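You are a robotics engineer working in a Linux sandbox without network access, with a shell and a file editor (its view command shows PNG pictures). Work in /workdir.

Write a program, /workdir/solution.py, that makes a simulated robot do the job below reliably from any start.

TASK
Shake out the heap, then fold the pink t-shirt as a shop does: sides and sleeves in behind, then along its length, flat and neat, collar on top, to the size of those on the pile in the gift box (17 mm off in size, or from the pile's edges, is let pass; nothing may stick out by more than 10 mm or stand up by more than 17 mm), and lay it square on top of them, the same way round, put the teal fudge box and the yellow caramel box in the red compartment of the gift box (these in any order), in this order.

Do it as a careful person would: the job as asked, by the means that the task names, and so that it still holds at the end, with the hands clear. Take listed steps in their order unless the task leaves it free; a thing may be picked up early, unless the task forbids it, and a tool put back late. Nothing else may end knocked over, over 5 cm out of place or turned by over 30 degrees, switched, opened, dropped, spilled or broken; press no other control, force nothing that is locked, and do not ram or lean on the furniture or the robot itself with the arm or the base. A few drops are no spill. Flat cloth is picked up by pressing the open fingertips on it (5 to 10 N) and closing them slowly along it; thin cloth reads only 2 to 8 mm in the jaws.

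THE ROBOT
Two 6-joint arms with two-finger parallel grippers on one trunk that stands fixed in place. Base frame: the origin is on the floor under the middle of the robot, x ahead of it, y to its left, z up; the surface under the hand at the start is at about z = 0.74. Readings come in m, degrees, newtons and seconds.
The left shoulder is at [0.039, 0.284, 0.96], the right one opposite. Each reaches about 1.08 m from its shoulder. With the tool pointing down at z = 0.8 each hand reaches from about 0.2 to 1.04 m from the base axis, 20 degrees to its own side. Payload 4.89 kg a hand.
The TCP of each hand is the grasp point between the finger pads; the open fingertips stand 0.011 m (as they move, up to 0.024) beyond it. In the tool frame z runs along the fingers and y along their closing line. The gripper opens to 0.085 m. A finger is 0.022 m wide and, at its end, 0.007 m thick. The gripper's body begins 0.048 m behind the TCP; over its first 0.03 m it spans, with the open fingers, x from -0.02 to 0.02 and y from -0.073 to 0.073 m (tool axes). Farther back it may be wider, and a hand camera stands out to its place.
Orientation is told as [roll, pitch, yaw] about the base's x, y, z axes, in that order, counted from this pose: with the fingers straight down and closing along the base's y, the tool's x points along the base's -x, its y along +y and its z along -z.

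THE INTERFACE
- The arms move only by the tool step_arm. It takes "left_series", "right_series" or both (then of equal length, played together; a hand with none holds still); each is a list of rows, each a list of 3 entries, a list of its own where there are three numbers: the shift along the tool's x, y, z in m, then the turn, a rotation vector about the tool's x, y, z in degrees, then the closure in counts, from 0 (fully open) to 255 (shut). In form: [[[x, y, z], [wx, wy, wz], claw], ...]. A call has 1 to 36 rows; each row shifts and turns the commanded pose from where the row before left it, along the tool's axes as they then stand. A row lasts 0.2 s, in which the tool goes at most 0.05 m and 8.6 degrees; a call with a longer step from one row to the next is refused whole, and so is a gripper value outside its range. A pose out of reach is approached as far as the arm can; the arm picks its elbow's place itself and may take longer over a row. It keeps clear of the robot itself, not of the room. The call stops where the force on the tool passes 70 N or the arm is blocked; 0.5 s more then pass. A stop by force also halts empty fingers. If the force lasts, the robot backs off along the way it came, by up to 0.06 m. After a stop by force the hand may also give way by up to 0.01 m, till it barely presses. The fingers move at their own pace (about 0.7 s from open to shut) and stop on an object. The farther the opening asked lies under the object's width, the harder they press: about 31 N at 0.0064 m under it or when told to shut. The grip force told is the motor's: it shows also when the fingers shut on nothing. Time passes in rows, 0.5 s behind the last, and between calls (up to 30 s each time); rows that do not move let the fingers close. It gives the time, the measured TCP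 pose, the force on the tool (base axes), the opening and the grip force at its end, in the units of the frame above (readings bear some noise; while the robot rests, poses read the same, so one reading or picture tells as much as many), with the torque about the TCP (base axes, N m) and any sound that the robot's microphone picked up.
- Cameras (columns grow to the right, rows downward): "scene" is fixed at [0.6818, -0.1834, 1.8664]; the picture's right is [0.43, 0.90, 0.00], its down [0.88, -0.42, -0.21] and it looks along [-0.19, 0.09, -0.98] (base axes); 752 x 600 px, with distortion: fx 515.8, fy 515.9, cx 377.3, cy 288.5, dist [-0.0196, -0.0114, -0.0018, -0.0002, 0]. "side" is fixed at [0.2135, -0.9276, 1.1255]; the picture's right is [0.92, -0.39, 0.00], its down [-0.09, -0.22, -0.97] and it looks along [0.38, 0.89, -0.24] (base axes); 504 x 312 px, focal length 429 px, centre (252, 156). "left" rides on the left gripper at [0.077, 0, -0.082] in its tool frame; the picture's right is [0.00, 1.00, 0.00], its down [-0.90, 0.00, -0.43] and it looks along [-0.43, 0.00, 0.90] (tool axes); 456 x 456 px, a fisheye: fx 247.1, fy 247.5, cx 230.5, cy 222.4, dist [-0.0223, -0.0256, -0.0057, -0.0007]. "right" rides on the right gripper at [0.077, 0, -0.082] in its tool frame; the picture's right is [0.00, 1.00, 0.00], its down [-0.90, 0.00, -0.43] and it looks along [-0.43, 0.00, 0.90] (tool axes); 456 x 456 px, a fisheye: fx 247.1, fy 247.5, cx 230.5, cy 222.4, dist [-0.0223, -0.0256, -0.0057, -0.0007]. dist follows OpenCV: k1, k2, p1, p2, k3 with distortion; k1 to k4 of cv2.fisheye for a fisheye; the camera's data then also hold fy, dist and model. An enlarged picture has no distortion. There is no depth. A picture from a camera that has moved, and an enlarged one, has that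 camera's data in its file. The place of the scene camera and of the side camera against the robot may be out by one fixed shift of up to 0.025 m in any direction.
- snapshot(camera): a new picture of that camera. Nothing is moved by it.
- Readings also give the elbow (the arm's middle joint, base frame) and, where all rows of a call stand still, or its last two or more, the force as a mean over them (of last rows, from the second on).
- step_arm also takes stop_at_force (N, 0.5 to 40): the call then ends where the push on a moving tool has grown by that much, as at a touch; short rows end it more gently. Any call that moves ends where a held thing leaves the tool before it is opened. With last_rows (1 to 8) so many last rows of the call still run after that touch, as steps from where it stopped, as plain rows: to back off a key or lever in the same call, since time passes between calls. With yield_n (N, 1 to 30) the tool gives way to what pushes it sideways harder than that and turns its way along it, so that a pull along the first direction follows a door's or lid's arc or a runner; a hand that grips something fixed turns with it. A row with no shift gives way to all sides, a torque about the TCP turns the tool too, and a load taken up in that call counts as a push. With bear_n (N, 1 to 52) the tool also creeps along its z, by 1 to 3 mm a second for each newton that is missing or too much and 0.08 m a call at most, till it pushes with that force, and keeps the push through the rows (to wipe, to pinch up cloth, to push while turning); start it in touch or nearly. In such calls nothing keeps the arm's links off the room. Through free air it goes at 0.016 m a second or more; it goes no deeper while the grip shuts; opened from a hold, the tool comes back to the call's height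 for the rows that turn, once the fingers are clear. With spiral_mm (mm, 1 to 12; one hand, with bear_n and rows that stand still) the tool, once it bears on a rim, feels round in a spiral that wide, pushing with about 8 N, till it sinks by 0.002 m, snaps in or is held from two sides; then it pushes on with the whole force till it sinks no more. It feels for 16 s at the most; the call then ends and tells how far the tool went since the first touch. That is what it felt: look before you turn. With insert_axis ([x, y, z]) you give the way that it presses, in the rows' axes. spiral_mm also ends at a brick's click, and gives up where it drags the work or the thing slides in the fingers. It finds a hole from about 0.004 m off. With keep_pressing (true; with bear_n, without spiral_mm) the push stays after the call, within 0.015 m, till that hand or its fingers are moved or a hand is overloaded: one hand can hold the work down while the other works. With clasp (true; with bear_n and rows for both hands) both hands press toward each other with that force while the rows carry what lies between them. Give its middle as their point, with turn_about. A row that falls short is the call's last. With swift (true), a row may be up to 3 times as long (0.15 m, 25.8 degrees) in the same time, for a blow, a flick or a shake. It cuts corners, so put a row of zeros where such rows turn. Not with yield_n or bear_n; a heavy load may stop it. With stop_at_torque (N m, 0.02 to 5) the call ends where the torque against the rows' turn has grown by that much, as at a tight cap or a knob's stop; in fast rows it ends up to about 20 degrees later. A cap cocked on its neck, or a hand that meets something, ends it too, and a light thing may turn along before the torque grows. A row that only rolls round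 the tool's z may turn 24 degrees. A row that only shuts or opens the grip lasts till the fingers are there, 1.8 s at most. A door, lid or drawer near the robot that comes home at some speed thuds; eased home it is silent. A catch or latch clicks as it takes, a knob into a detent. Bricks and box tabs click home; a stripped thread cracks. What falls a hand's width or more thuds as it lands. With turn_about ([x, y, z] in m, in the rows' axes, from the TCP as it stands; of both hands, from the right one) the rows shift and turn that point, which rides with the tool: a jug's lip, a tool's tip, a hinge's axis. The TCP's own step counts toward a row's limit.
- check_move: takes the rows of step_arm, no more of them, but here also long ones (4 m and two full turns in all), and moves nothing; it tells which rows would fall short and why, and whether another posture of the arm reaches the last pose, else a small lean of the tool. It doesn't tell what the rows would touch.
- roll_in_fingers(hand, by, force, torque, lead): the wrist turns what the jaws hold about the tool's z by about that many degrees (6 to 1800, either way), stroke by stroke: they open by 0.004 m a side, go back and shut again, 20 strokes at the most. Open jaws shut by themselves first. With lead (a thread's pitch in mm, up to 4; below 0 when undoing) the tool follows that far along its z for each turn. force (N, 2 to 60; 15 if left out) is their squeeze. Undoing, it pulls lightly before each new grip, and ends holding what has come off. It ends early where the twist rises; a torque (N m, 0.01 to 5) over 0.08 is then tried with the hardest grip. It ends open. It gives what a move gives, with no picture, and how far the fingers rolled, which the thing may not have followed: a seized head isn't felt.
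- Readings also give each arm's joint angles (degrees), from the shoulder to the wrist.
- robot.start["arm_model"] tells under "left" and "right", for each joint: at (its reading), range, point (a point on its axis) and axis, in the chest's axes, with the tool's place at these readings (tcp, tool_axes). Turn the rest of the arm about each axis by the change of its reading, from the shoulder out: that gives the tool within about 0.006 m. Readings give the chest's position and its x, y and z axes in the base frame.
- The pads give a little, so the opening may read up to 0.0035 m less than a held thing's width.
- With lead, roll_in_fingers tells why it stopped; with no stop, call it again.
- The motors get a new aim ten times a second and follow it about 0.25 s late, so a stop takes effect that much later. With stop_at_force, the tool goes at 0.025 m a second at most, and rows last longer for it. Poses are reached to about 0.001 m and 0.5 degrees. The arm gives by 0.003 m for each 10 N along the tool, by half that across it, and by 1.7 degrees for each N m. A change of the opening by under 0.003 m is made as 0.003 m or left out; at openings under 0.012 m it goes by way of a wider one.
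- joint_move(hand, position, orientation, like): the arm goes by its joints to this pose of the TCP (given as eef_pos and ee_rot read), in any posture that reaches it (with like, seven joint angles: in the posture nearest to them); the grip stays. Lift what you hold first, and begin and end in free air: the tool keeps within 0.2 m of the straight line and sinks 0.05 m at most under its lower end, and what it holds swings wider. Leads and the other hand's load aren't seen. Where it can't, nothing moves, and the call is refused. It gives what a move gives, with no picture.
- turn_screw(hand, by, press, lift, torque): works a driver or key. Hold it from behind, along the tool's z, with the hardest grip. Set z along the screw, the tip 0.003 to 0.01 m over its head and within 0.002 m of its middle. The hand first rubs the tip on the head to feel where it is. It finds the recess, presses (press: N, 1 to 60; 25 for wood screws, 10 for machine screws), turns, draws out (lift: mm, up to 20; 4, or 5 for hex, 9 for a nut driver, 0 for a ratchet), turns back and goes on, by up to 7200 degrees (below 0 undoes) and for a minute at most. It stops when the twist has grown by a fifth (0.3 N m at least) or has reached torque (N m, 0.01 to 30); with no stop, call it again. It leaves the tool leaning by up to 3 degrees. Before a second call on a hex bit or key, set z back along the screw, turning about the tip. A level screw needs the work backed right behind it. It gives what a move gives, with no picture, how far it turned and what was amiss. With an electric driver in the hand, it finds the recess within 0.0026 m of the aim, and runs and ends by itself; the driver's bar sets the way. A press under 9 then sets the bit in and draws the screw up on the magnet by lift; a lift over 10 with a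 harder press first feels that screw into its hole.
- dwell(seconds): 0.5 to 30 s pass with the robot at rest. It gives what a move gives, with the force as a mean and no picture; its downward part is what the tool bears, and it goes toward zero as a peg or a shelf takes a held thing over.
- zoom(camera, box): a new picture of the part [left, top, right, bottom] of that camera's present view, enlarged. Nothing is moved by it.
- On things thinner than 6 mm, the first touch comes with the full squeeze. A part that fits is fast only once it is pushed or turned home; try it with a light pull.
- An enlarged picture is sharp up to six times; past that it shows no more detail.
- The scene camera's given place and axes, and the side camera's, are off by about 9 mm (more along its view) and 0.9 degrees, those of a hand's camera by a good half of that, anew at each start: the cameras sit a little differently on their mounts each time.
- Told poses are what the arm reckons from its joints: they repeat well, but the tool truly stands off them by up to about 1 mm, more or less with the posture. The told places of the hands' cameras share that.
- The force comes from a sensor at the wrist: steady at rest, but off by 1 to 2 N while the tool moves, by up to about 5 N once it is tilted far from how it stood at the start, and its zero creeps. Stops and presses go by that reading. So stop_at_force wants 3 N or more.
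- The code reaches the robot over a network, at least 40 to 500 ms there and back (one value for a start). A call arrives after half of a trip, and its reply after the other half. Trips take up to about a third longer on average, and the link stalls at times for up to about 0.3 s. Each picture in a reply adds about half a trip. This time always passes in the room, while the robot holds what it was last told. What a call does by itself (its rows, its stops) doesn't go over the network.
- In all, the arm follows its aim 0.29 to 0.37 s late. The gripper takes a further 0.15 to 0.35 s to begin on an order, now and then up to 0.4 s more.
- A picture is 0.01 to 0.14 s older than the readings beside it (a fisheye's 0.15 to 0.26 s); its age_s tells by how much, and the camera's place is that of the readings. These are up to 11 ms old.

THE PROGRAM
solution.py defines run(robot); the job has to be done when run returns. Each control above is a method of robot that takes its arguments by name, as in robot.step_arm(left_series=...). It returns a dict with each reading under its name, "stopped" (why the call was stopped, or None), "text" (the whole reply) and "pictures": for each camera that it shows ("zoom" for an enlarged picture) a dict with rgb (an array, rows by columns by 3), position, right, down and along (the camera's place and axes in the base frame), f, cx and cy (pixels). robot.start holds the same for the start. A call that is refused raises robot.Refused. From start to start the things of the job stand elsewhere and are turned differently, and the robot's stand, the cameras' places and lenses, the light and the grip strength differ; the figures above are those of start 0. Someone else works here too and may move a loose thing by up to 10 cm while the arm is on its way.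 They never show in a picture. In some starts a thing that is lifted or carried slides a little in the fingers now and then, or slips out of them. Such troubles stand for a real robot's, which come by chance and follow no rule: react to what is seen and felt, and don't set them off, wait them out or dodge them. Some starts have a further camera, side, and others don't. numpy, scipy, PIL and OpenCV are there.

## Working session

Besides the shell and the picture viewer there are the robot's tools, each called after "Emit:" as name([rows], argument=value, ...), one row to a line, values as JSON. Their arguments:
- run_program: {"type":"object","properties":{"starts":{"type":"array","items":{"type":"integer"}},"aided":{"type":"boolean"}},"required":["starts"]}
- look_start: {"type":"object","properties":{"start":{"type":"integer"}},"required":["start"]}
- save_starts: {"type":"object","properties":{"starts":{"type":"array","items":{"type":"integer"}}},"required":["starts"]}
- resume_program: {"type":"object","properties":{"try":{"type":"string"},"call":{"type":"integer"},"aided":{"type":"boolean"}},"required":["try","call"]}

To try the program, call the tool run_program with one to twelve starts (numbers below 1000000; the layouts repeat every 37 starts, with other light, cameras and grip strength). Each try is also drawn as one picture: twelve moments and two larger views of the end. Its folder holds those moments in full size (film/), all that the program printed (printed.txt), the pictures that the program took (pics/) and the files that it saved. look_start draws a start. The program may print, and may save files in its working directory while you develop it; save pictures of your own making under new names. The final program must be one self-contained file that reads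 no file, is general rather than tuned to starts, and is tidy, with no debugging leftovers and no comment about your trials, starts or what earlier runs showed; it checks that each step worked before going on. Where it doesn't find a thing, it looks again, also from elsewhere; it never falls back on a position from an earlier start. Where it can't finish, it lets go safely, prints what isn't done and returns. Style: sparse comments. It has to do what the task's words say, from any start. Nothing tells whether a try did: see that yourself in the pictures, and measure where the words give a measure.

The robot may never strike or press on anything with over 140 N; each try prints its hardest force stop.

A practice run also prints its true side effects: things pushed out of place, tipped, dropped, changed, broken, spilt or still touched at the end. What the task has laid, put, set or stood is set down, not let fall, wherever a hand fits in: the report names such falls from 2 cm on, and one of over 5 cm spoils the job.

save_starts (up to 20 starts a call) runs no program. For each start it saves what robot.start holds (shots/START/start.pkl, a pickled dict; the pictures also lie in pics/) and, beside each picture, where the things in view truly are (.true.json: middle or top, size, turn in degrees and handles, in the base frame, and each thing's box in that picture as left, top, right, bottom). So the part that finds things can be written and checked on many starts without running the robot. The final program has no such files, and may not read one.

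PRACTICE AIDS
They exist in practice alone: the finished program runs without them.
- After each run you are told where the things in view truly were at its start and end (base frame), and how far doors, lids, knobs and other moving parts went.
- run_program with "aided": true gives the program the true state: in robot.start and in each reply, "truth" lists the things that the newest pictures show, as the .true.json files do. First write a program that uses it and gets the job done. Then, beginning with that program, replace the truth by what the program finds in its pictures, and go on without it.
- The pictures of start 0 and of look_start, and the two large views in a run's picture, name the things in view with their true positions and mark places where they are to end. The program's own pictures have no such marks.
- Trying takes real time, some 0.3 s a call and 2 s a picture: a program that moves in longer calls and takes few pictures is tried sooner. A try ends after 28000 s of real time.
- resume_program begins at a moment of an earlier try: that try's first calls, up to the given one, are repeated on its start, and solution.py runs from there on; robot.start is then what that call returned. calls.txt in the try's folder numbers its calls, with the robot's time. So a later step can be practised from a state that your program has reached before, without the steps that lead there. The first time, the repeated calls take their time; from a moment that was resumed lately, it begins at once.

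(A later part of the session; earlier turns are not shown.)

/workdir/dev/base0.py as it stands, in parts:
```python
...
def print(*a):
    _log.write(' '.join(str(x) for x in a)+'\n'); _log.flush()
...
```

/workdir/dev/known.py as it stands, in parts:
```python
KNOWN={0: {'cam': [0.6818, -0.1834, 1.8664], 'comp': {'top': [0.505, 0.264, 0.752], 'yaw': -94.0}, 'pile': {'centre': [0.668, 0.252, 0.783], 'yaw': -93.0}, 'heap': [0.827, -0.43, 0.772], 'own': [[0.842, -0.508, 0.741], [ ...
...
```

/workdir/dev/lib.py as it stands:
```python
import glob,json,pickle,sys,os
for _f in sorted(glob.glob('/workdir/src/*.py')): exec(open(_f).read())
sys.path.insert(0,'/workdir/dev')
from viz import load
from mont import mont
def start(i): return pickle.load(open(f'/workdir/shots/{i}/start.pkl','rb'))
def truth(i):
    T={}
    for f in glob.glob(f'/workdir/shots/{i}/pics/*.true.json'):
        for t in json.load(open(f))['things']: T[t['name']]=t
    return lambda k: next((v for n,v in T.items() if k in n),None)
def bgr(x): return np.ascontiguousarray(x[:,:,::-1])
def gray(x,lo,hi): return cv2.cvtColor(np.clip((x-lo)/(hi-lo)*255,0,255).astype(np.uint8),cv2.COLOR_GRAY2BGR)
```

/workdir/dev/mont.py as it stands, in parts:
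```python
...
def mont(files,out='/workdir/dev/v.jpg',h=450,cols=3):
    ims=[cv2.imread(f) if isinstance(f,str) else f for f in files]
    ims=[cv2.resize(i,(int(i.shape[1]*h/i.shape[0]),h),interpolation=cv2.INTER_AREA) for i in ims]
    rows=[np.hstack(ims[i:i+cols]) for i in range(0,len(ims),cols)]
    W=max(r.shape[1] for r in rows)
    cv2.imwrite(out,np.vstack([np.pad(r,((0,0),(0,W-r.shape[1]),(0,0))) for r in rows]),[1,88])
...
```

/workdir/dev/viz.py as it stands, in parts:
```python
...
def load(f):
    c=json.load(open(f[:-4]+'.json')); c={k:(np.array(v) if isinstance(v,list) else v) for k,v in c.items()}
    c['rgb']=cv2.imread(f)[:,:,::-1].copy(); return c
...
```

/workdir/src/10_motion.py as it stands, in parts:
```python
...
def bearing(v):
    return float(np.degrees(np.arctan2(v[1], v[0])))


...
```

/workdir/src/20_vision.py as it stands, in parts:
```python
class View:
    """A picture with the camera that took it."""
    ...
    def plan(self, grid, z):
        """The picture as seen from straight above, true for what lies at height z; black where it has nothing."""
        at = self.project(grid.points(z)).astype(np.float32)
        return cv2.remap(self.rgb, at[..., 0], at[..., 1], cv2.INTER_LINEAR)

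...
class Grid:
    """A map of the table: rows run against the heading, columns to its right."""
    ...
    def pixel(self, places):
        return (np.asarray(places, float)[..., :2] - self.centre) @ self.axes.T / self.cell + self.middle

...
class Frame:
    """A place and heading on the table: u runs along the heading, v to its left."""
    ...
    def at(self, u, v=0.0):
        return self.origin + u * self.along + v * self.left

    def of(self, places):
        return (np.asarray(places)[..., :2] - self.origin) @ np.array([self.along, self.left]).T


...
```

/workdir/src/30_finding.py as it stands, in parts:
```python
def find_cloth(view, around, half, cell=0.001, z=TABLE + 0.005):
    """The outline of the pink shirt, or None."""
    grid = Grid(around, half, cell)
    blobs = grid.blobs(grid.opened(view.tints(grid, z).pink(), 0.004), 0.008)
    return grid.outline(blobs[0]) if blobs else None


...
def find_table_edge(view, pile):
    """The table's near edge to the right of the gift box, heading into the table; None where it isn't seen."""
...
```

```bash
cd /workdir && cat dev/e8.py; ls runs; ls runs/012* | head -60; python3 -c "
exec(open('dev/known.py').read())
for i,k in KNOWN.items(): print(i,k['comp'],k['pile'],k['heap'])
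"
```

```text
import pickle
def run(robot):
    raw=robot; robot=Spy(robot); A=Arms(robot); sc=robot.start['pictures']['scene']; Z=(0,0)
    P=lambda xy,z: np.array([xy[0],xy[1],0.74+z]); out={}
    def keep(name,pic): out[name]={k:v for k,v in pic.items()}
    A.go({'left':Pose([0.58,0.24,1.16],0,Z,0),'right':Pose([0.62,-0.33,1.16],0,Z,0)},step=0.12,turn=20)
    for h in HANDS: keep('wide_'+h,robot.snapshot(camera=h)['pictures'][h])
    K=KNOWN[which(sc)]; heap=np.array(K['heap'][:2]); pile=np.array(K['pile']['centre'][:2]); cp=K['comp']; a=cp['yaw']+90
    def zoom(h,p,half):
        s=raw.start['pictures'][h]; A0=Arms(raw); R=A.axes(h)@A0.axes(h).T
        c=dict(s); c['position']=A.position(h)+R@(s['position']-A0.position(h))
        for k in ('right','down','along'): c[k]=R@s[k]
        u=View(c).project(np.array([p+half*np.append(heading(t),0) for t in range(0,360,30)]))
        lo,hi=np.clip(u.min(0),0,456),np.clip(u.max(0),0,456)
        return robot.zoom(camera=h,box=[int(x) for x in (*lo,*hi)])['pictures']['zoom']
    def spot(h,xy,r):
        d=xy-A.base[h][:2]; return A.base[h][:2]+unit(d)*np.clip(norm(d),0.42,r)
    box=pile-0.06*heading(a)
    cam={'left':spot('left',box,0.77),'right':spot('right',heap,0.8)}; tg={'left':P(box,0.04),'right':P(heap,0.02)}; H={'left':0.30,'right':0.24}
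    for k,t in (('a',-90),('b',90)):
        A.go({h:Pose(P(cam[h]+0.077*heading(A.arm_bearing(h,cam[h])+t),H[h]),A.arm_bearing(h,cam[h])+t,Z) for h in HANDS},step=0.12,turn=22)
        A.work_claws(HANDS,[0])
        for h in HANDS: keep(k+'_'+h,zoom(h,tg[h],0.25 if h=='left' else 0.17)); out[k+'_'+h]['tool']=(A.position(h),A.axes(h))
    cam={'left':box-0.1*heading(a),'right':heap}
    A.go({'left':Pose(P(spot('left',cam['left'],0.7)+0.077*heading(a),0.28),a,Z),'right':Pose(P(spot('right',heap,0.76)+0.077*heading(0),0.17),0,Z)},step=0.12,turn=22)
    A.work_claws(HANDS,[0])
    for h in HANDS: keep('c_'+h,zoom(h,tg[h],0.25 if h=='left' else 0.15)); out['c_'+h]['tool']=(A.position(h),A.axes(h))
    out['truth']=robot.T; pickle.dump(out,open('views.pkl','wb'))
    if norm(np.array(KNOWN[8]['cam'])-sc['position'])<0.01:
        A.go({'left':Pose([0.5,0.45,1.1],0,Z,0),'right':Pose([0.5,-0.45,1.0],0,Z,0)},step=0.12,turn=20)
        res=[]
        for h,bs in (('right',(-25,0,30)),('left',(-45,-15))):
          for b in bs:
            for z,ln,yaw in ((0.77,0,-90),(0.77,0,0),(0.77,0,90),(0.77,-20,-90),(0.77,-40,-90),(0.77,25,-90),(0.9,0,-90),(1.1,0,-90),(1.28,0,-90),(1.28,-20,-90)):
                p0,R0=A.position(h),A.axes(h); R=orientation(yaw,ln*heading(b)); rows=[]; p,Rn=p0,R0
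                for r in np.arange(0.46,0.11,-0.02):
                    q=np.append(A.base[h][:2]+r*heading(b),z)
                    rows.append([(Rn.T@(q-p)).tolist(),Rotation.from_matrix(Rn.T@R).as_rotvec(degrees=True).tolist(),0]); p,Rn=q,R
                t=raw.check_move(**{h+'_series':rows})['text']; res.append((h,b,z,ln,yaw,t[:300]))
        pickle.dump(res,open('check.pkl','wb'))
002_start2
003_start0
004_start10
004_start11
004_start12
004_start7
005_start1
005_start11
005_start12
005_start13
005_start3
005_start4
005_start5
005_start7
005_start9
006_start1
006_start4
007_start1
007_start3
007_start4
007_start5
007_start7
008_start1
009_start4
010_start7
011_start1
011_start11
011_start19
011_start5
011_start7
011_start9
012_start0
012_start1
012_start2
012_start3
012_start4
012_start5
012_start6
012_start7
012_start8
012_start9
013_start10
013_start11
013_start12
013_start13
013_start14
013_start15
013_start16
013_start17
013_start18
013_start19
runs/012_start0:
calls.txt
film
film.png
log.txt
pics
printed.txt
solution.py
views.pkl

runs/012_start1:
calls.txt
film
film.png
log.txt
pics
printed.txt
solution.py
views.pkl

runs/012_start2:
calls.txt
film
film.png
log.txt
pics
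printed.txt
solution.py
views.pkl

runs/012_start3:
calls.txt
film
film.png
log.txt
pics
printed.txt
solution.py
views.pkl

runs/012_start4:
calls.txt
film
film.png
log.txt
pics
printed.txt
solution.py
views.pkl

runs/012_start5:
calls.txt
film
film.png
log.txt
pics
printed.txt
solution.py
views.pkl

0 {'top': [0.505, 0.264, 0.752], 'yaw': -94.0} {'centre': [0.668, 0.252, 0.783], 'yaw': -93.0} [0.827, -0.43, 0.772]
1 {'top': [0.399, 0.274, 0.752], 'yaw': -87.0} {'centre': [0.562, 0.281, 0.783], 'yaw': -87.0} [0.726, -0.335, 0.772]
2 {'top': [0.923, 0.212, 0.752], 'yaw': -132.0} {'centre': [1.044, 0.103, 0.783], 'yaw': -131.4} [0.613, -0.433, 0.772]
3 {'top': [0.46, 0.241, 0.752], 'yaw': -81.0} {'centre': [0.621, 0.266, 0.783], 'yaw': -80.0} [0.744, -0.4, 0.772]
4 {'top': [0.454, 0.121, 0.752], 'yaw': -92.0} {'centre': [0.617, 0.113, 0.783], 'yaw': -92.0} [0.765, -0.458, 0.772]
5 {'top': [0.406, 0.26, 0.752], 'yaw': -97.0} {'centre': [0.567, 0.239, 0.783], 'yaw': -97.0} [0.696, -0.32, 0.772]
6 {'top': [0.505, 0.201, 0.752], 'yaw': -87.0} {'centre': [0.668, 0.208, 0.783], 'yaw': -87.0} [0.786, -0.467, 0.772]
7 {'top': [0.459, 0.327, 0.752], 'yaw': -93.0} {'centre': [0.622, 0.318, 0.783], 'yaw': -92.0} [0.742, -0.312, 0.772]
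8 {'top': [0.543, 0.219, 0.752], 'yaw': -88.0} {'centre': [0.706, 0.223, 0.783], 'yaw': -88.0} [0.854, -0.403, 0.772]
9 {'top': [0.457, 0.255, 0.752], 'yaw': -93.0} {'centre': [0.62, 0.245, 0.783], 'yaw': -93.0} [0.735, -0.347, 0.772]
10 {'top': [0.848, 0.286, 0.752], 'yaw': -132.0} {'centre': [0.969, 0.177, 0.783], 'yaw': -131.4} [0.557, -0.312, 0.772]
11 {'top': [0.399, 0.253, 0.752], 'yaw': -86.0} {'centre': [0.562, 0.262, 0.783], 'yaw': -86.0} [0.659, -0.303, 0.772]
12 {'top': [0.351, 0.181, 0.752], 'yaw': -88.0} {'centre': [0.514, 0.184, 0.783], 'yaw': -88.0} [0.575, -0.413, 0.772]
13 {'top': [0.359, 0.208, 0.752], 'yaw': -99.0} {'centre': [0.52, 0.182, 0.783], 'yaw': -98.0} [0.647, -0.37, 0.772]
14 {'top': [0.351, 0.235, 0.752], 'yaw': -94.0} {'centre': [0.513, 0.222, 0.783], 'yaw': -94.0} [0.652, -0.422, 0.772]
15 {'top': [0.701, 0.257, 0.752], 'yaw': -94.0} {'centre': [0.863, 0.245, 0.783], 'yaw': -93.0} [0.993, -0.368, 0.772]
16 {'top': [0.401, 0.18, 0.752], 'yaw': -90.0} {'centre': [0.565, 0.179, 0.783], 'yaw': -90.0} [0.73, -0.449, 0.772]
17 {'top': [0.548, 0.264, 0.752], 'yaw': -93.0} {'centre': [0.711, 0.255, 0.783], 'yaw': -92.0} [0.871, -0.382, 0.772]
18 {'top': [0.45, 0.282, 0.752], 'yaw': -94.0} {'centre': [0.612, 0.269, 0.783], 'yaw': -94.0} [0.756, -0.368, 0.772]
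19 {'top': [0.403, 0.321, 0.752], 'yaw': -96.0} {'centre': [0.565, 0.303, 0.783], 'yaw': -95.0} [0.718, -0.335, 0.772]
```

```bash
cd /workdir && cat /tmp/t6.py; echo ------; cat /tmp/t8.py; cat dev/viz.py dev/mont.py; cat shots/0/pics/000_scene.true.json | head -c 4000
```

```text
exec(open('/workdir/dev/lib.py').read()); exec(open('/workdir/dev/known.py').read())
f3=lambda x: np.round(np.array(x)*1000).astype(int).tolist()
for i in range(20):
    V=pickle.load(open(f'/workdir/views/{i}.pkl','rb')); K=KNOWN[i]; T=truth(i); out=[i]
    L,R=View(V['wide_left']),View(V['wide_right']); S=View(start(i)['pictures']['scene'])
    t=time.time()
    o=find_cloth(R,(0.7,-0.1),(0.55,0.7),0.003); out.append(('heap',None if o is None else f3(o.mean(0)-K['heap'][:2])))
    p=find_pile(L,(0.7,0.1),(0.55,0.7),0.003); ps=find_pile(S,(0.7,0.1),(0.55,0.7),0.003)
    out.append(('pile',p and (f3(p.origin-K['pile']['centre'][:2]),round(p.yaw-K['pile']['yaw']-90,1),f3([p.length,p.width])),ps is not None))
    p=Frame(K['pile']['centre'],K['pile']['yaw']+90,0.229,0.189)
    c=find_compartment(L,p); out.append(('comp',c and (f3(c.origin-K['comp']['top'][:2]),round(c.yaw-K['comp']['yaw']-180,1),f3([c.length,c.width]))))
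    e=find_table_edge(R,p); out.append(('edge',e and (round(e.yaw,1),f3(e.origin@e.along))))
    for col in ('teal','yellow'):
        s=find_sweet(L,p.at(-0.2),0.2,col,0.772); out.append(s and (f3(s.origin-T(col)['centre'][:2]),round(wrap(s.yaw-T(col)['yaw'],180)),f3([s.length,s.width])))
    print(*[str(x).replace("'",'').replace(' ','') for x in out],round(time.time()-t,1))
------
exec(open('/workdir/dev/lib.py').read()); exec(open('/workdir/dev/known.py').read())
f3=lambda x: np.round(np.array(x)*1000).astype(int).tolist()
for i in range(20):
    V=pickle.load(open(f'/workdir/views/{i}.pkl','rb')); K=KNOWN[i]; T=truth(i); out=[i]
    cA,cB=np.array(K['own'][2][:2]),np.array(K['own'][3][:2]); ab=bearing(cA-cB); F=Frame(cA,ab-158.3+180)
    t=time.time()
    for k in ('wide_right','a_right','c_right'):
        o=find_cloth(View(V[k]),K['heap'],0.2,z=0.742); m,tab=find_cuff(o)
        out.append((round(m*1000,1),f3(F.of(tab.origin)),round(wrap(tab.yaw-F.yaw))))
    sh=shift_between(View(V['a_right']),View(V['b_right']),K['heap'],0.16,0.75); out.append(None if sh is None else f3(sh))
    a,b=View(V['a_left']),View(V['b_left'])
    sh=shift_between(a,b,K['pile']['centre'],0.17,PILE_TOP); out.append(None if sh is None else f3(sh))
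    pa,pb=(find_pile(v,K['pile']['centre'],0.2) for v in (a,b)); P=Frame(K['pile']['centre'],K['pile']['yaw']+90)
    out.append(pa and pb and (f3(P.of((pa.origin+pb.origin)/2)),round(pa.yaw-P.yaw,1),round(pb.yaw-P.yaw,1),f3([pa.length,pa.width])))
    L=View(V['wide_left']); s=find_sweet(L,P.at(-0.2),0.2,'yellow',0.772); out.append(s and f3([s.length,s.width]))
    print(*[str(x).replace("'",'').replace(' ','').replace('np.float64','') for x in out],round(time.time()-t,1))
import json,cv2,numpy as np,glob,re
def load(f):
    c=json.load(open(f[:-4]+'.json')); c={k:(np.array(v) if isinstance(v,list) else v) for k,v in c.items()}
    c['rgb']=cv2.imread(f)[:,:,::-1].copy(); return c
def proj(c,P):
    d=np.asarray(P,float)-c['position']; x,y,z=d@c['right'],d@c['down'],d@c['along']
    m=c.get('model')
    if m=='fisheye':
        r=np.hypot(x,y)+1e-12; t=np.arctan2(r,z); k=c['dist']; td=t*(1+k[0]*t**2+k[1]*t**4+k[2]*t**6+k[3]*t**8); x,y=x/r*td,y/r*td
    else:
        x,y=x/z,y/z
        if m=='radial':
            k=c['dist']; r2=x*x+y*y; s=1+k[0]*r2+k[1]*r2*r2+k[4]*r2**3
            x,y=x*s+2*k[2]*x*y+k[3]*(r2+2*x*x),y*s+k[2]*(r2+2*y*y)+2*k[3]*x*y
    return np.stack([c['cx']+c['f']*x,c['cy']+c.get('fy',c['f'])*y],-1)
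def ortho(c,ctr,half,z=0.744,res=0.001,grid=True,pts=()):
    n=int(2*half/res); r,cc=np.mgrid[0:n,0:n]
    P=np.stack([ctr[0]+half-r*res,ctr[1]+half-cc*res,np.full(r.shape,z)],-1)
    u=proj(c,P).astype(np.float32)
    im=cv2.remap(c['rgb'],u[...,0],u[...,1],cv2.INTER_LINEAR)[:,:,::-1].copy()
    px=lambda x,y:(int(round((ctr[1]+half-y)/res)),int(round((ctr[0]+half-x)/res)))
    if grid:
        for x in np.arange(np.ceil((ctr[0]-half)*10)/10,ctr[0]+half,0.1):
            cv2.putText(im,f'{x:.1f}',(0,px(x,0)[1]+4),0,0.4,(0,0,0),1)
            for y in np.arange(np.ceil((ctr[1]-half)*10)/10,ctr[1]+half,0.1):
                cv2.drawMarker(im,px(x,y),(90,90,90),0,6,1); cv2.putText(im,f'{y:.1f}',(px(0,y)[0]-12,n-3),0,0.4,(0,0,0),1)
    for i,p in enumerate(pts): cv2.circle(im,px(*p[:2]),4,(255,0,0),1); cv2.putText(im,str(i),px(*p[:2]),0,0.5,(255,0,0),1)
    return im
def lastT(run):
    l=[x for x in open(run+'/log.txt') if x.startswith('    T')][-1]
    m=re.match(r'\s*T (\[\[.*\]\]) (\[[^\]]*\])',l); return json.loads(m[1])+[json.loads(m[2])]
import sys,cv2,numpy as np
def mont(files,out='/workdir/dev/v.jpg',h=450,cols=3):
    ims=[cv2.imread(f) if isinstance(f,str) else f for f in files]
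    ims=[cv2.resize(i,(int(i.shape[1]*h/i.shape[0]),h),interpolation=cv2.INTER_AREA) for i in ims]
    rows=[np.hstack(ims[i:i+cols]) for i in range(0,len(ims),cols)]
    W=max(r.shape[1] for r in rows)
    cv2.imwrite(out,np.vstack([np.pad(r,((0,0),(0,W-r.shape[1]),(0,0))) for r in rows]),[1,88])
if __name__=='__main__': mont(sys.argv[3:],h=int(sys.argv[1]),cols=int(sys.argv[2]))
{"time_s": 0.0, "things": [{"name": "pink t-shirt", "centre": [0.827, -0.43, 0.772], "corners": [[0.738, -0.514, 0.743], [0.79, -0.537, 0.744], [0.938, -0.367, 0.748], [0.858, -0.326, 0.742]], "top_z": 0.851, "own_corners": [[0.842, -0.508, 0.741], [0.825, -0.437, 0.741], [0.919, -0.368, 0.741], [0.758, -0.495, 0.741]], "lies_open": 0.21, "neck": [0.839, -0.344, 0.745], "box": [239, 471, 351, 568]}, {"name": "teal fudge box", "centre": [0.43, 0.329, 0.76], "size": [0.075, 0.036, 0.024], "yaw": -94.0, "tilt": 0, "foot_top_z": [0.748, 0.772], "box": [514, 185, 553, 213]}, {"name": "red compartment of the gift box", "top": [0.505, 0.264, 0.752], "size": [0.242, 0.056], "yaw": -94.0}, {"name": "yellow caramel box", "centre": [0.409, 0.198, 0.76], "size": [0.075, 0.036, 0.024], "yaw": -90.0, "tilt": 0, "foot_top_z": [0.748, 0.772], "box": [458, 199, 497, 229]}, {"name": "folded white t-shirt", "centre": [0.668, 0.252, 0.783], "size": [0.189, 0.229, 0.021], "yaw": -93.0, "tilt": 0, "foot_top_z": [0.773, 0.794], "box": [501, 247, 615, 361]}, {"name": "folded red t-shirt", "centre": [0.674, 0.249, 0.762], "size": [0.189, 0.229, 0.021], "yaw": -94.0, "tilt": 0, "foot_top_z": [0.75, 0.774], "box": [501, 277, 601, 363]}, {"name": "brown gift box", "centre": [0.641, 0.255, 0.762], "size": [0.25, 0.335, 0.028], "yaw": -94.0, "tilt": 0, "foot_top_z": [0.748, 0.776], "box": [466, 206, 639, 388]}, {"name": "present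 board", "centre": [0.608, 0.257, 0.744], "size": [0.27, 0.42, 0.008], "yaw": -94.0, "tilt": 0, "foot_top_z": [0.74, 0.748], "box": [449, 180, 639, 395]}]}
```

View /workdir/start0/pics/000_scene.png

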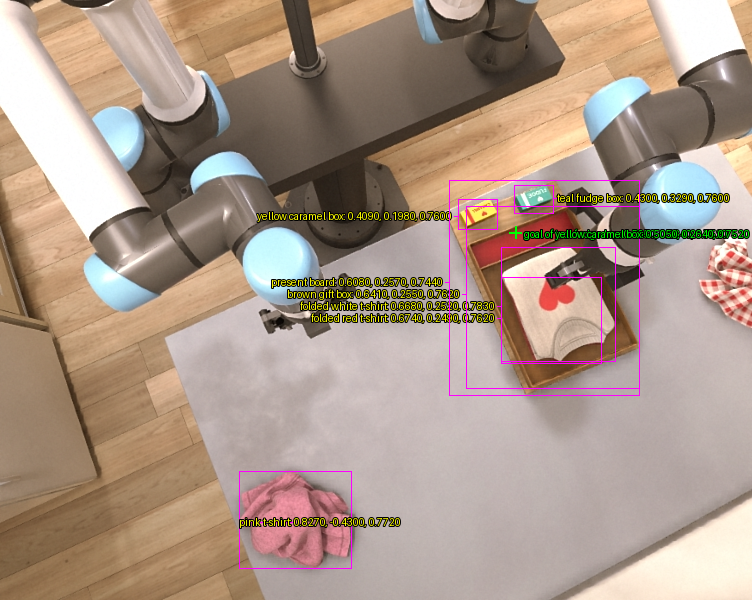

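```bash
cd /workdir && cat > /tmp/t9.py <<'E'
exec(open('/workdir/dev/lib.py').read()); exec(open('/workdir/dev/known.py').read())
ims=[]
for i in (0,3,5,8,10,12,15,17):
    V=pickle.load(open(f'/workdir/views/{i}.pkl','rb')); K=KNOWN[i]
    cA,cB=np.array(K['own'][2][:2]),np.array(K['own'][3][:2]); ab=bearing(cA-cB); F=Frame(cA,ab-158.3+180)
    g=Grid(K['heap'],0.17,0.0008,F.yaw)
    for k in ('wide_right',):
        im=bgr(View(V[k]).plan(g,0.742))
        for p in K['own']: cv2.circle(im,tuple(int(x) for x in g.pixel(p)),3,(255,0,0),1)
        o=find_cloth(View(V[k]),K['heap'],0.2,z=0.742)
        for p in o[::4]: cv2.circle(im,tuple(int(x) for x in g.pixel(p)),0,(0,255,0),1)
        ims.append(im)
mont(ims,h=425,cols=4)
E
python3 /tmp/t9.py
```

```text
(no output)
```

View /workdir/dev/v.jpg

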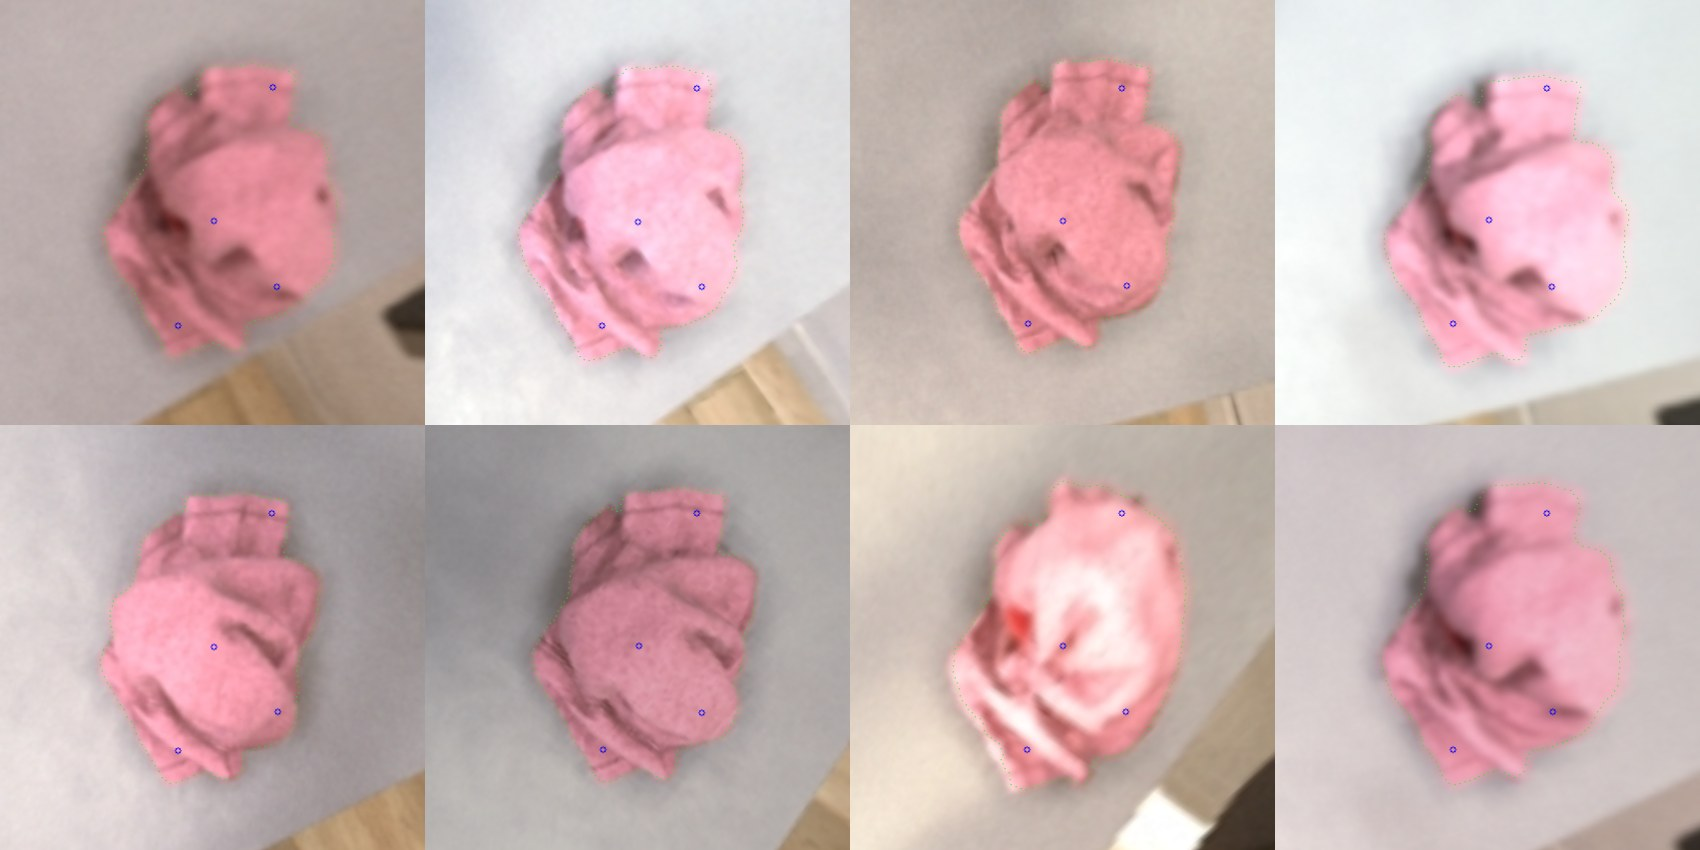

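```bash
cd /workdir && ls runs/011_start1 runs/011_start11 && python3 dev/mont.py 400 5 runs/011_start{1,7,5}/plan_{b,d,e,f}.png runs/011_start11/plan_{a,b}.png runs/011_start9/plan_f.png; grep -h "T \[" runs/011_start11/log.txt | tail -5
```

```text
runs/011_start1:
calls.txt
film
film.png
log.txt
pics
plan_a.png
plan_b.png
plan_c.png
plan_d.png
plan_e.png
plan_f.png
printed.txt
scene_017.png
scene_027.png
scene_033.png
scene_037.png
scene_043.png
scene_047.png
scene_053.png
scene_057.png
scene_063.png
scene_066.png
scene_069.png
scene_073.png
side_018.png
side_028.png
side_034.png
side_038.png
side_044.png
side_048.png
side_054.png
side_058.png
side_064.png
side_067.png
side_070.png
side_074.png
solution.py

runs/011_start11:
calls.txt
film
film.png
log.txt
pics
plan_a.png
plan_b.png
printed.txt
scene_017.png
scene_025.png
side_018.png
side_026.png
solution.py
    T [[0.659, -0.041, 0.75], [0.663, -0.353, 0.742], [0.384, -0.441, 0.747], [0.337, 0.036, 0.753]] [0.426, -0.2, 0.742] 0.76 0.766
    T [[0.658, -0.04, 0.747], [0.663, -0.354, 0.743], [0.384, -0.441, 0.747], [0.337, 0.036, 0.753]] [0.426, -0.2, 0.742] 0.76 0.766
    T [[0.654, -0.048, 0.747], [0.65, -0.352, 0.745], [0.384, -0.44, 0.747], [0.346, 0.035, 0.753]] [0.428, -0.201, 0.742] 0.75 0.765
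    T [[0.856, -0.03, 0.752], [0.868, -0.337, 0.75], [0.567, -0.44, 0.746], [0.54, 0.032, 0.754]] [0.466, -0.216, 0.742] 0.93 0.766
    T [[0.86, -0.025, 0.742], [0.878, -0.336, 0.743], [0.567, -0.44, 0.746], [0.54, 0.032, 0.755]] [0.466, -0.216, 0.742] 0.95 0.759
```

View /workdir/dev/v.jpg

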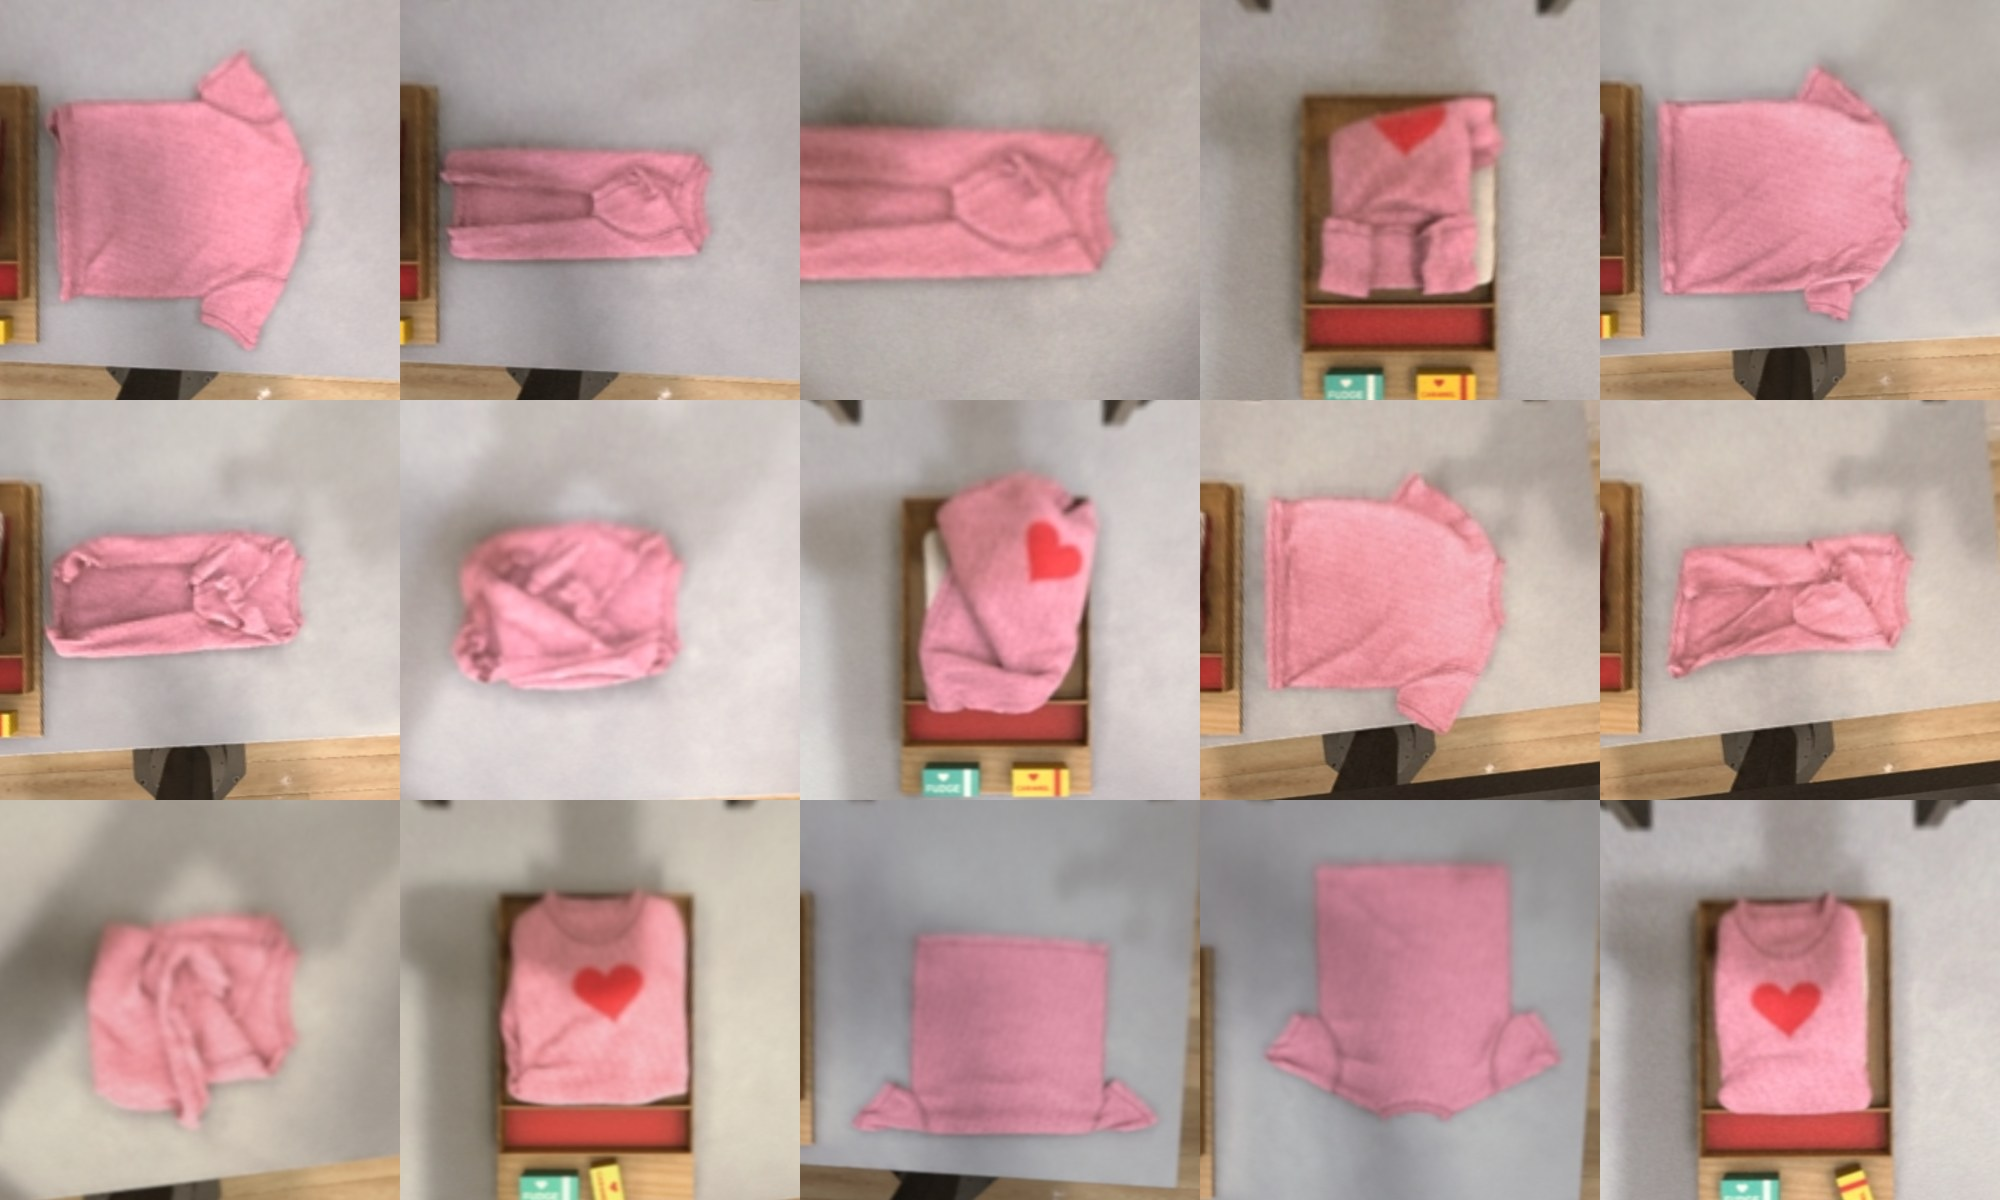

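```bash
cd /workdir && grep -h -E "^(width at|L |flat|hem|span|bundle)" runs/011_start{1,9,19}/log.txt | cut -c1-260; grep -E "^\[|^    (left|right)" runs/011_start1/log.txt | sed -n '1,200p' | cut -c1-150 | awk 'NR>60 && NR<125'
```

```text
span 0.4866479118576553
hem [ 0.42541979 -0.03904631] [ 0.45877764 -0.35072765] 0.31346132137793337
flat [0.36700564 0.10108858] [0.6818922  0.13060892] 0.3162672920173695 L 0.421570625116226 fits [array([-0.06599484,  0.15142231]), array([-0.02601344, -0.16822691])] tips [-0.30736659  0.25284783] [-0.31460098 -0.23927071]
width at -0.02 -0.083 0.1
width at -0.1 -0.085 0.101
width at -0.2 -0.083 0.098
width at -0.3 -0.082 0.095
width at -0.38 -0.077 0.091
L 0.44798986299811844 0.029356302670527176
bundle [-0.41179498 -0.08605698] [-0.0495856   0.09330994] fold end -0.0860569784736222 0.09216428298582825
span 0.4827836395840105
hem [ 0.45801848 -0.06949802] [ 0.45766774 -0.38190781] 0.3124099870362662
flat [0.41766873 0.09684169] [0.71420937 0.08029928] 0.29700168349691225 L 0.43035109597585325 fits [array([-0.02537169,  0.15021509]), array([ 0.02330999, -0.15655083])] tips [-0.34316304  0.19634569] [-0.3236783  -0.24459121]
width at -0.02 -0.068 0.094
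width at -0.1 -0.074 0.095
width at -0.2 -0.075 0.099
width at -0.3 -0.071 0.102
width at -0.38 -0.064 0.102
L 0.44667463588627676 0.0182788630363522
bundle [-0.40791559 -0.07359029] [-0.15898836  0.10415732] fold end -0.07359028643027411 0.10157513867713769
span 0.478344124059828
hem [ 0.38394608 -0.00378754] [ 0.37472984 -0.31150992] 0.3078603579547065
flat [0.35455828 0.14711096] [0.66516269 0.11748164] 0.31201442274356483 L 0.40322174498643937 fits [array([0.02273869, 0.15687023]), array([ 0.04572177, -0.15884589])] tips [-0.30755309  0.20396653] [-0.24150807 -0.20768751]
width at -0.02 -0.089 0.102
width at -0.1 -0.093 0.098
width at -0.2 -0.093 0.094
width at -0.3 -0.094 0.092
width at -0.38 -0.093 0.089
L 0.4199121480247299 0.009989166855460977
bundle [-0.39937985 -0.09803733] [-0.13851658  0.12391595] fold end -0.09653006464796494 0.1146353657862485
[61] step_arm n=4 {} wall 742 t=118.7
[62] step_arm n=1 {'bear_n': 10} wall 790 t=122.3
[63] step_arm n=8 {} wall 820 t=124.8
[64] zoom n=0 {'camera': 'scene', 'box': [188, 16, 516, 311]} wall 825 t=None
[65] zoom n=0 {'camera': 'side', 'box': [166, 56, 400, 196]} wall 830 t=None
[66] step_arm n=14 {} wall 872 t=129.1
[67] zoom n=0 {'camera': 'scene', 'box': [0, 38, 264, 314]} wall 877 t=None
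[68] zoom n=0 {'camera': 'side', 'box': [258, 36, 428, 138]} wall 880 t=None
[69] step_arm n=10 {} wall 919 t=132.7
[70] zoom n=0 {'camera': 'scene', 'box': [37, 149, 275, 362]} wall 924 t=None
[71] zoom n=0 {'camera': 'side', 'box': [239, 78, 371, 158]} wall 929 t=None
[72] step_arm n=16 {'swift': True} wall 955 t=137.9
[73] zoom n=0 {'camera': 'left', 'box': [70, 0, 390, 320]} wall 957 t=None
[74] zoom n=0 {'camera': 'scene', 'box': [40, 152, 276, 363]} wall 959 t=None
[75] zoom n=0 {'camera': 'side', 'box': [239, 82, 371, 161]} wall 960 t=None
```

```bash
cd /workdir && python3 - <<'E'
exec(open('/workdir/dev/lib.py').read()); exec(open('/workdir/dev/known.py').read())
for i in range(20):
    V=pickle.load(open(f'/workdir/views/{i}.pkl','rb')); K=KNOWN[i]
    p=Frame(K['pile']['centre'],K['pile']['yaw']+90,0.229,0.189)
    e=find_table_edge(View(V['wide_right']),p)
    names=[n for n in V['truth'] if not any(k in n for k in ('pink','teal','yellow','compart','folded','gift','board'))]
    if e:
        o=e.at(0,e.of(np.array(K['comp']['top']))[1]-0.41); B=Frame(o,e.yaw)
        print(i,np.round(o,2),round(e.yaw),'pile',B.of(p.origin).round(2),round(p.yaw-e.yaw),'heap',B.of(np.array(K['heap'])).round(2),names, 'side' in start(i)['pictures'])
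    else: print(i,None,names)
E
```

```text
0 [ 0.37 -0.15] 0 pile [0.3 0.4] -3 heap [ 0.46 -0.28] [] True
1 [ 0.26 -0.14] 0 pile [0.31 0.42] 3 heap [ 0.47 -0.2 ] [] True
2 [0.53 0.02] -44 pile [0.31 0.42] 3 heap [ 0.38 -0.27] [] True
3 [ 0.3  -0.17] 0 pile [0.32 0.44] 10 heap [ 0.44 -0.23] [] True
4 [ 0.31 -0.29] 0 pile [0.31 0.4 ] -2 heap [ 0.45 -0.17] [] True
5 [ 0.27 -0.15] 0 pile [0.29 0.39] -7 heap [ 0.42 -0.17] [] True
6 [ 0.36 -0.21] 0 pile [0.31 0.42] 3 heap [ 0.42 -0.26] [] True
7 [ 0.32 -0.08] 0 pile [0.31 0.4 ] -2 heap [ 0.43 -0.23] [] True
8 [ 0.42 -0.19] 0 pile [0.29 0.41] 2 heap [ 0.44 -0.21] [] True
9 [ 0.31 -0.15] -1 pile [0.3 0.4] -2 heap [ 0.43 -0.19] [] True
10 [0.47 0.09] -45 pile [0.29 0.42] 4 heap [ 0.35 -0.22] [] True
11 [ 0.27 -0.16] 0 pile [0.29 0.42] 4 heap [ 0.39 -0.15] [] True
12 None []
13 None []
14 None []
15 [ 0.55 -0.15] 0 pile [0.31 0.4 ] -3 heap [ 0.44 -0.22] [] True
16 [ 0.27 -0.23] 1 pile [0.3  0.41] -1 heap [ 0.45 -0.22] [] True
17 [ 0.4  -0.15] 0 pile [0.31 0.4 ] -2 heap [ 0.47 -0.24] [] True
18 [ 0.31 -0.13] 0 pile [0.3 0.4] -4 heap [ 0.44 -0.24] [] True
19 [ 0.27 -0.09] 1 pile [0.31 0.39] -6 heap [ 0.45 -0.25] [] True
```

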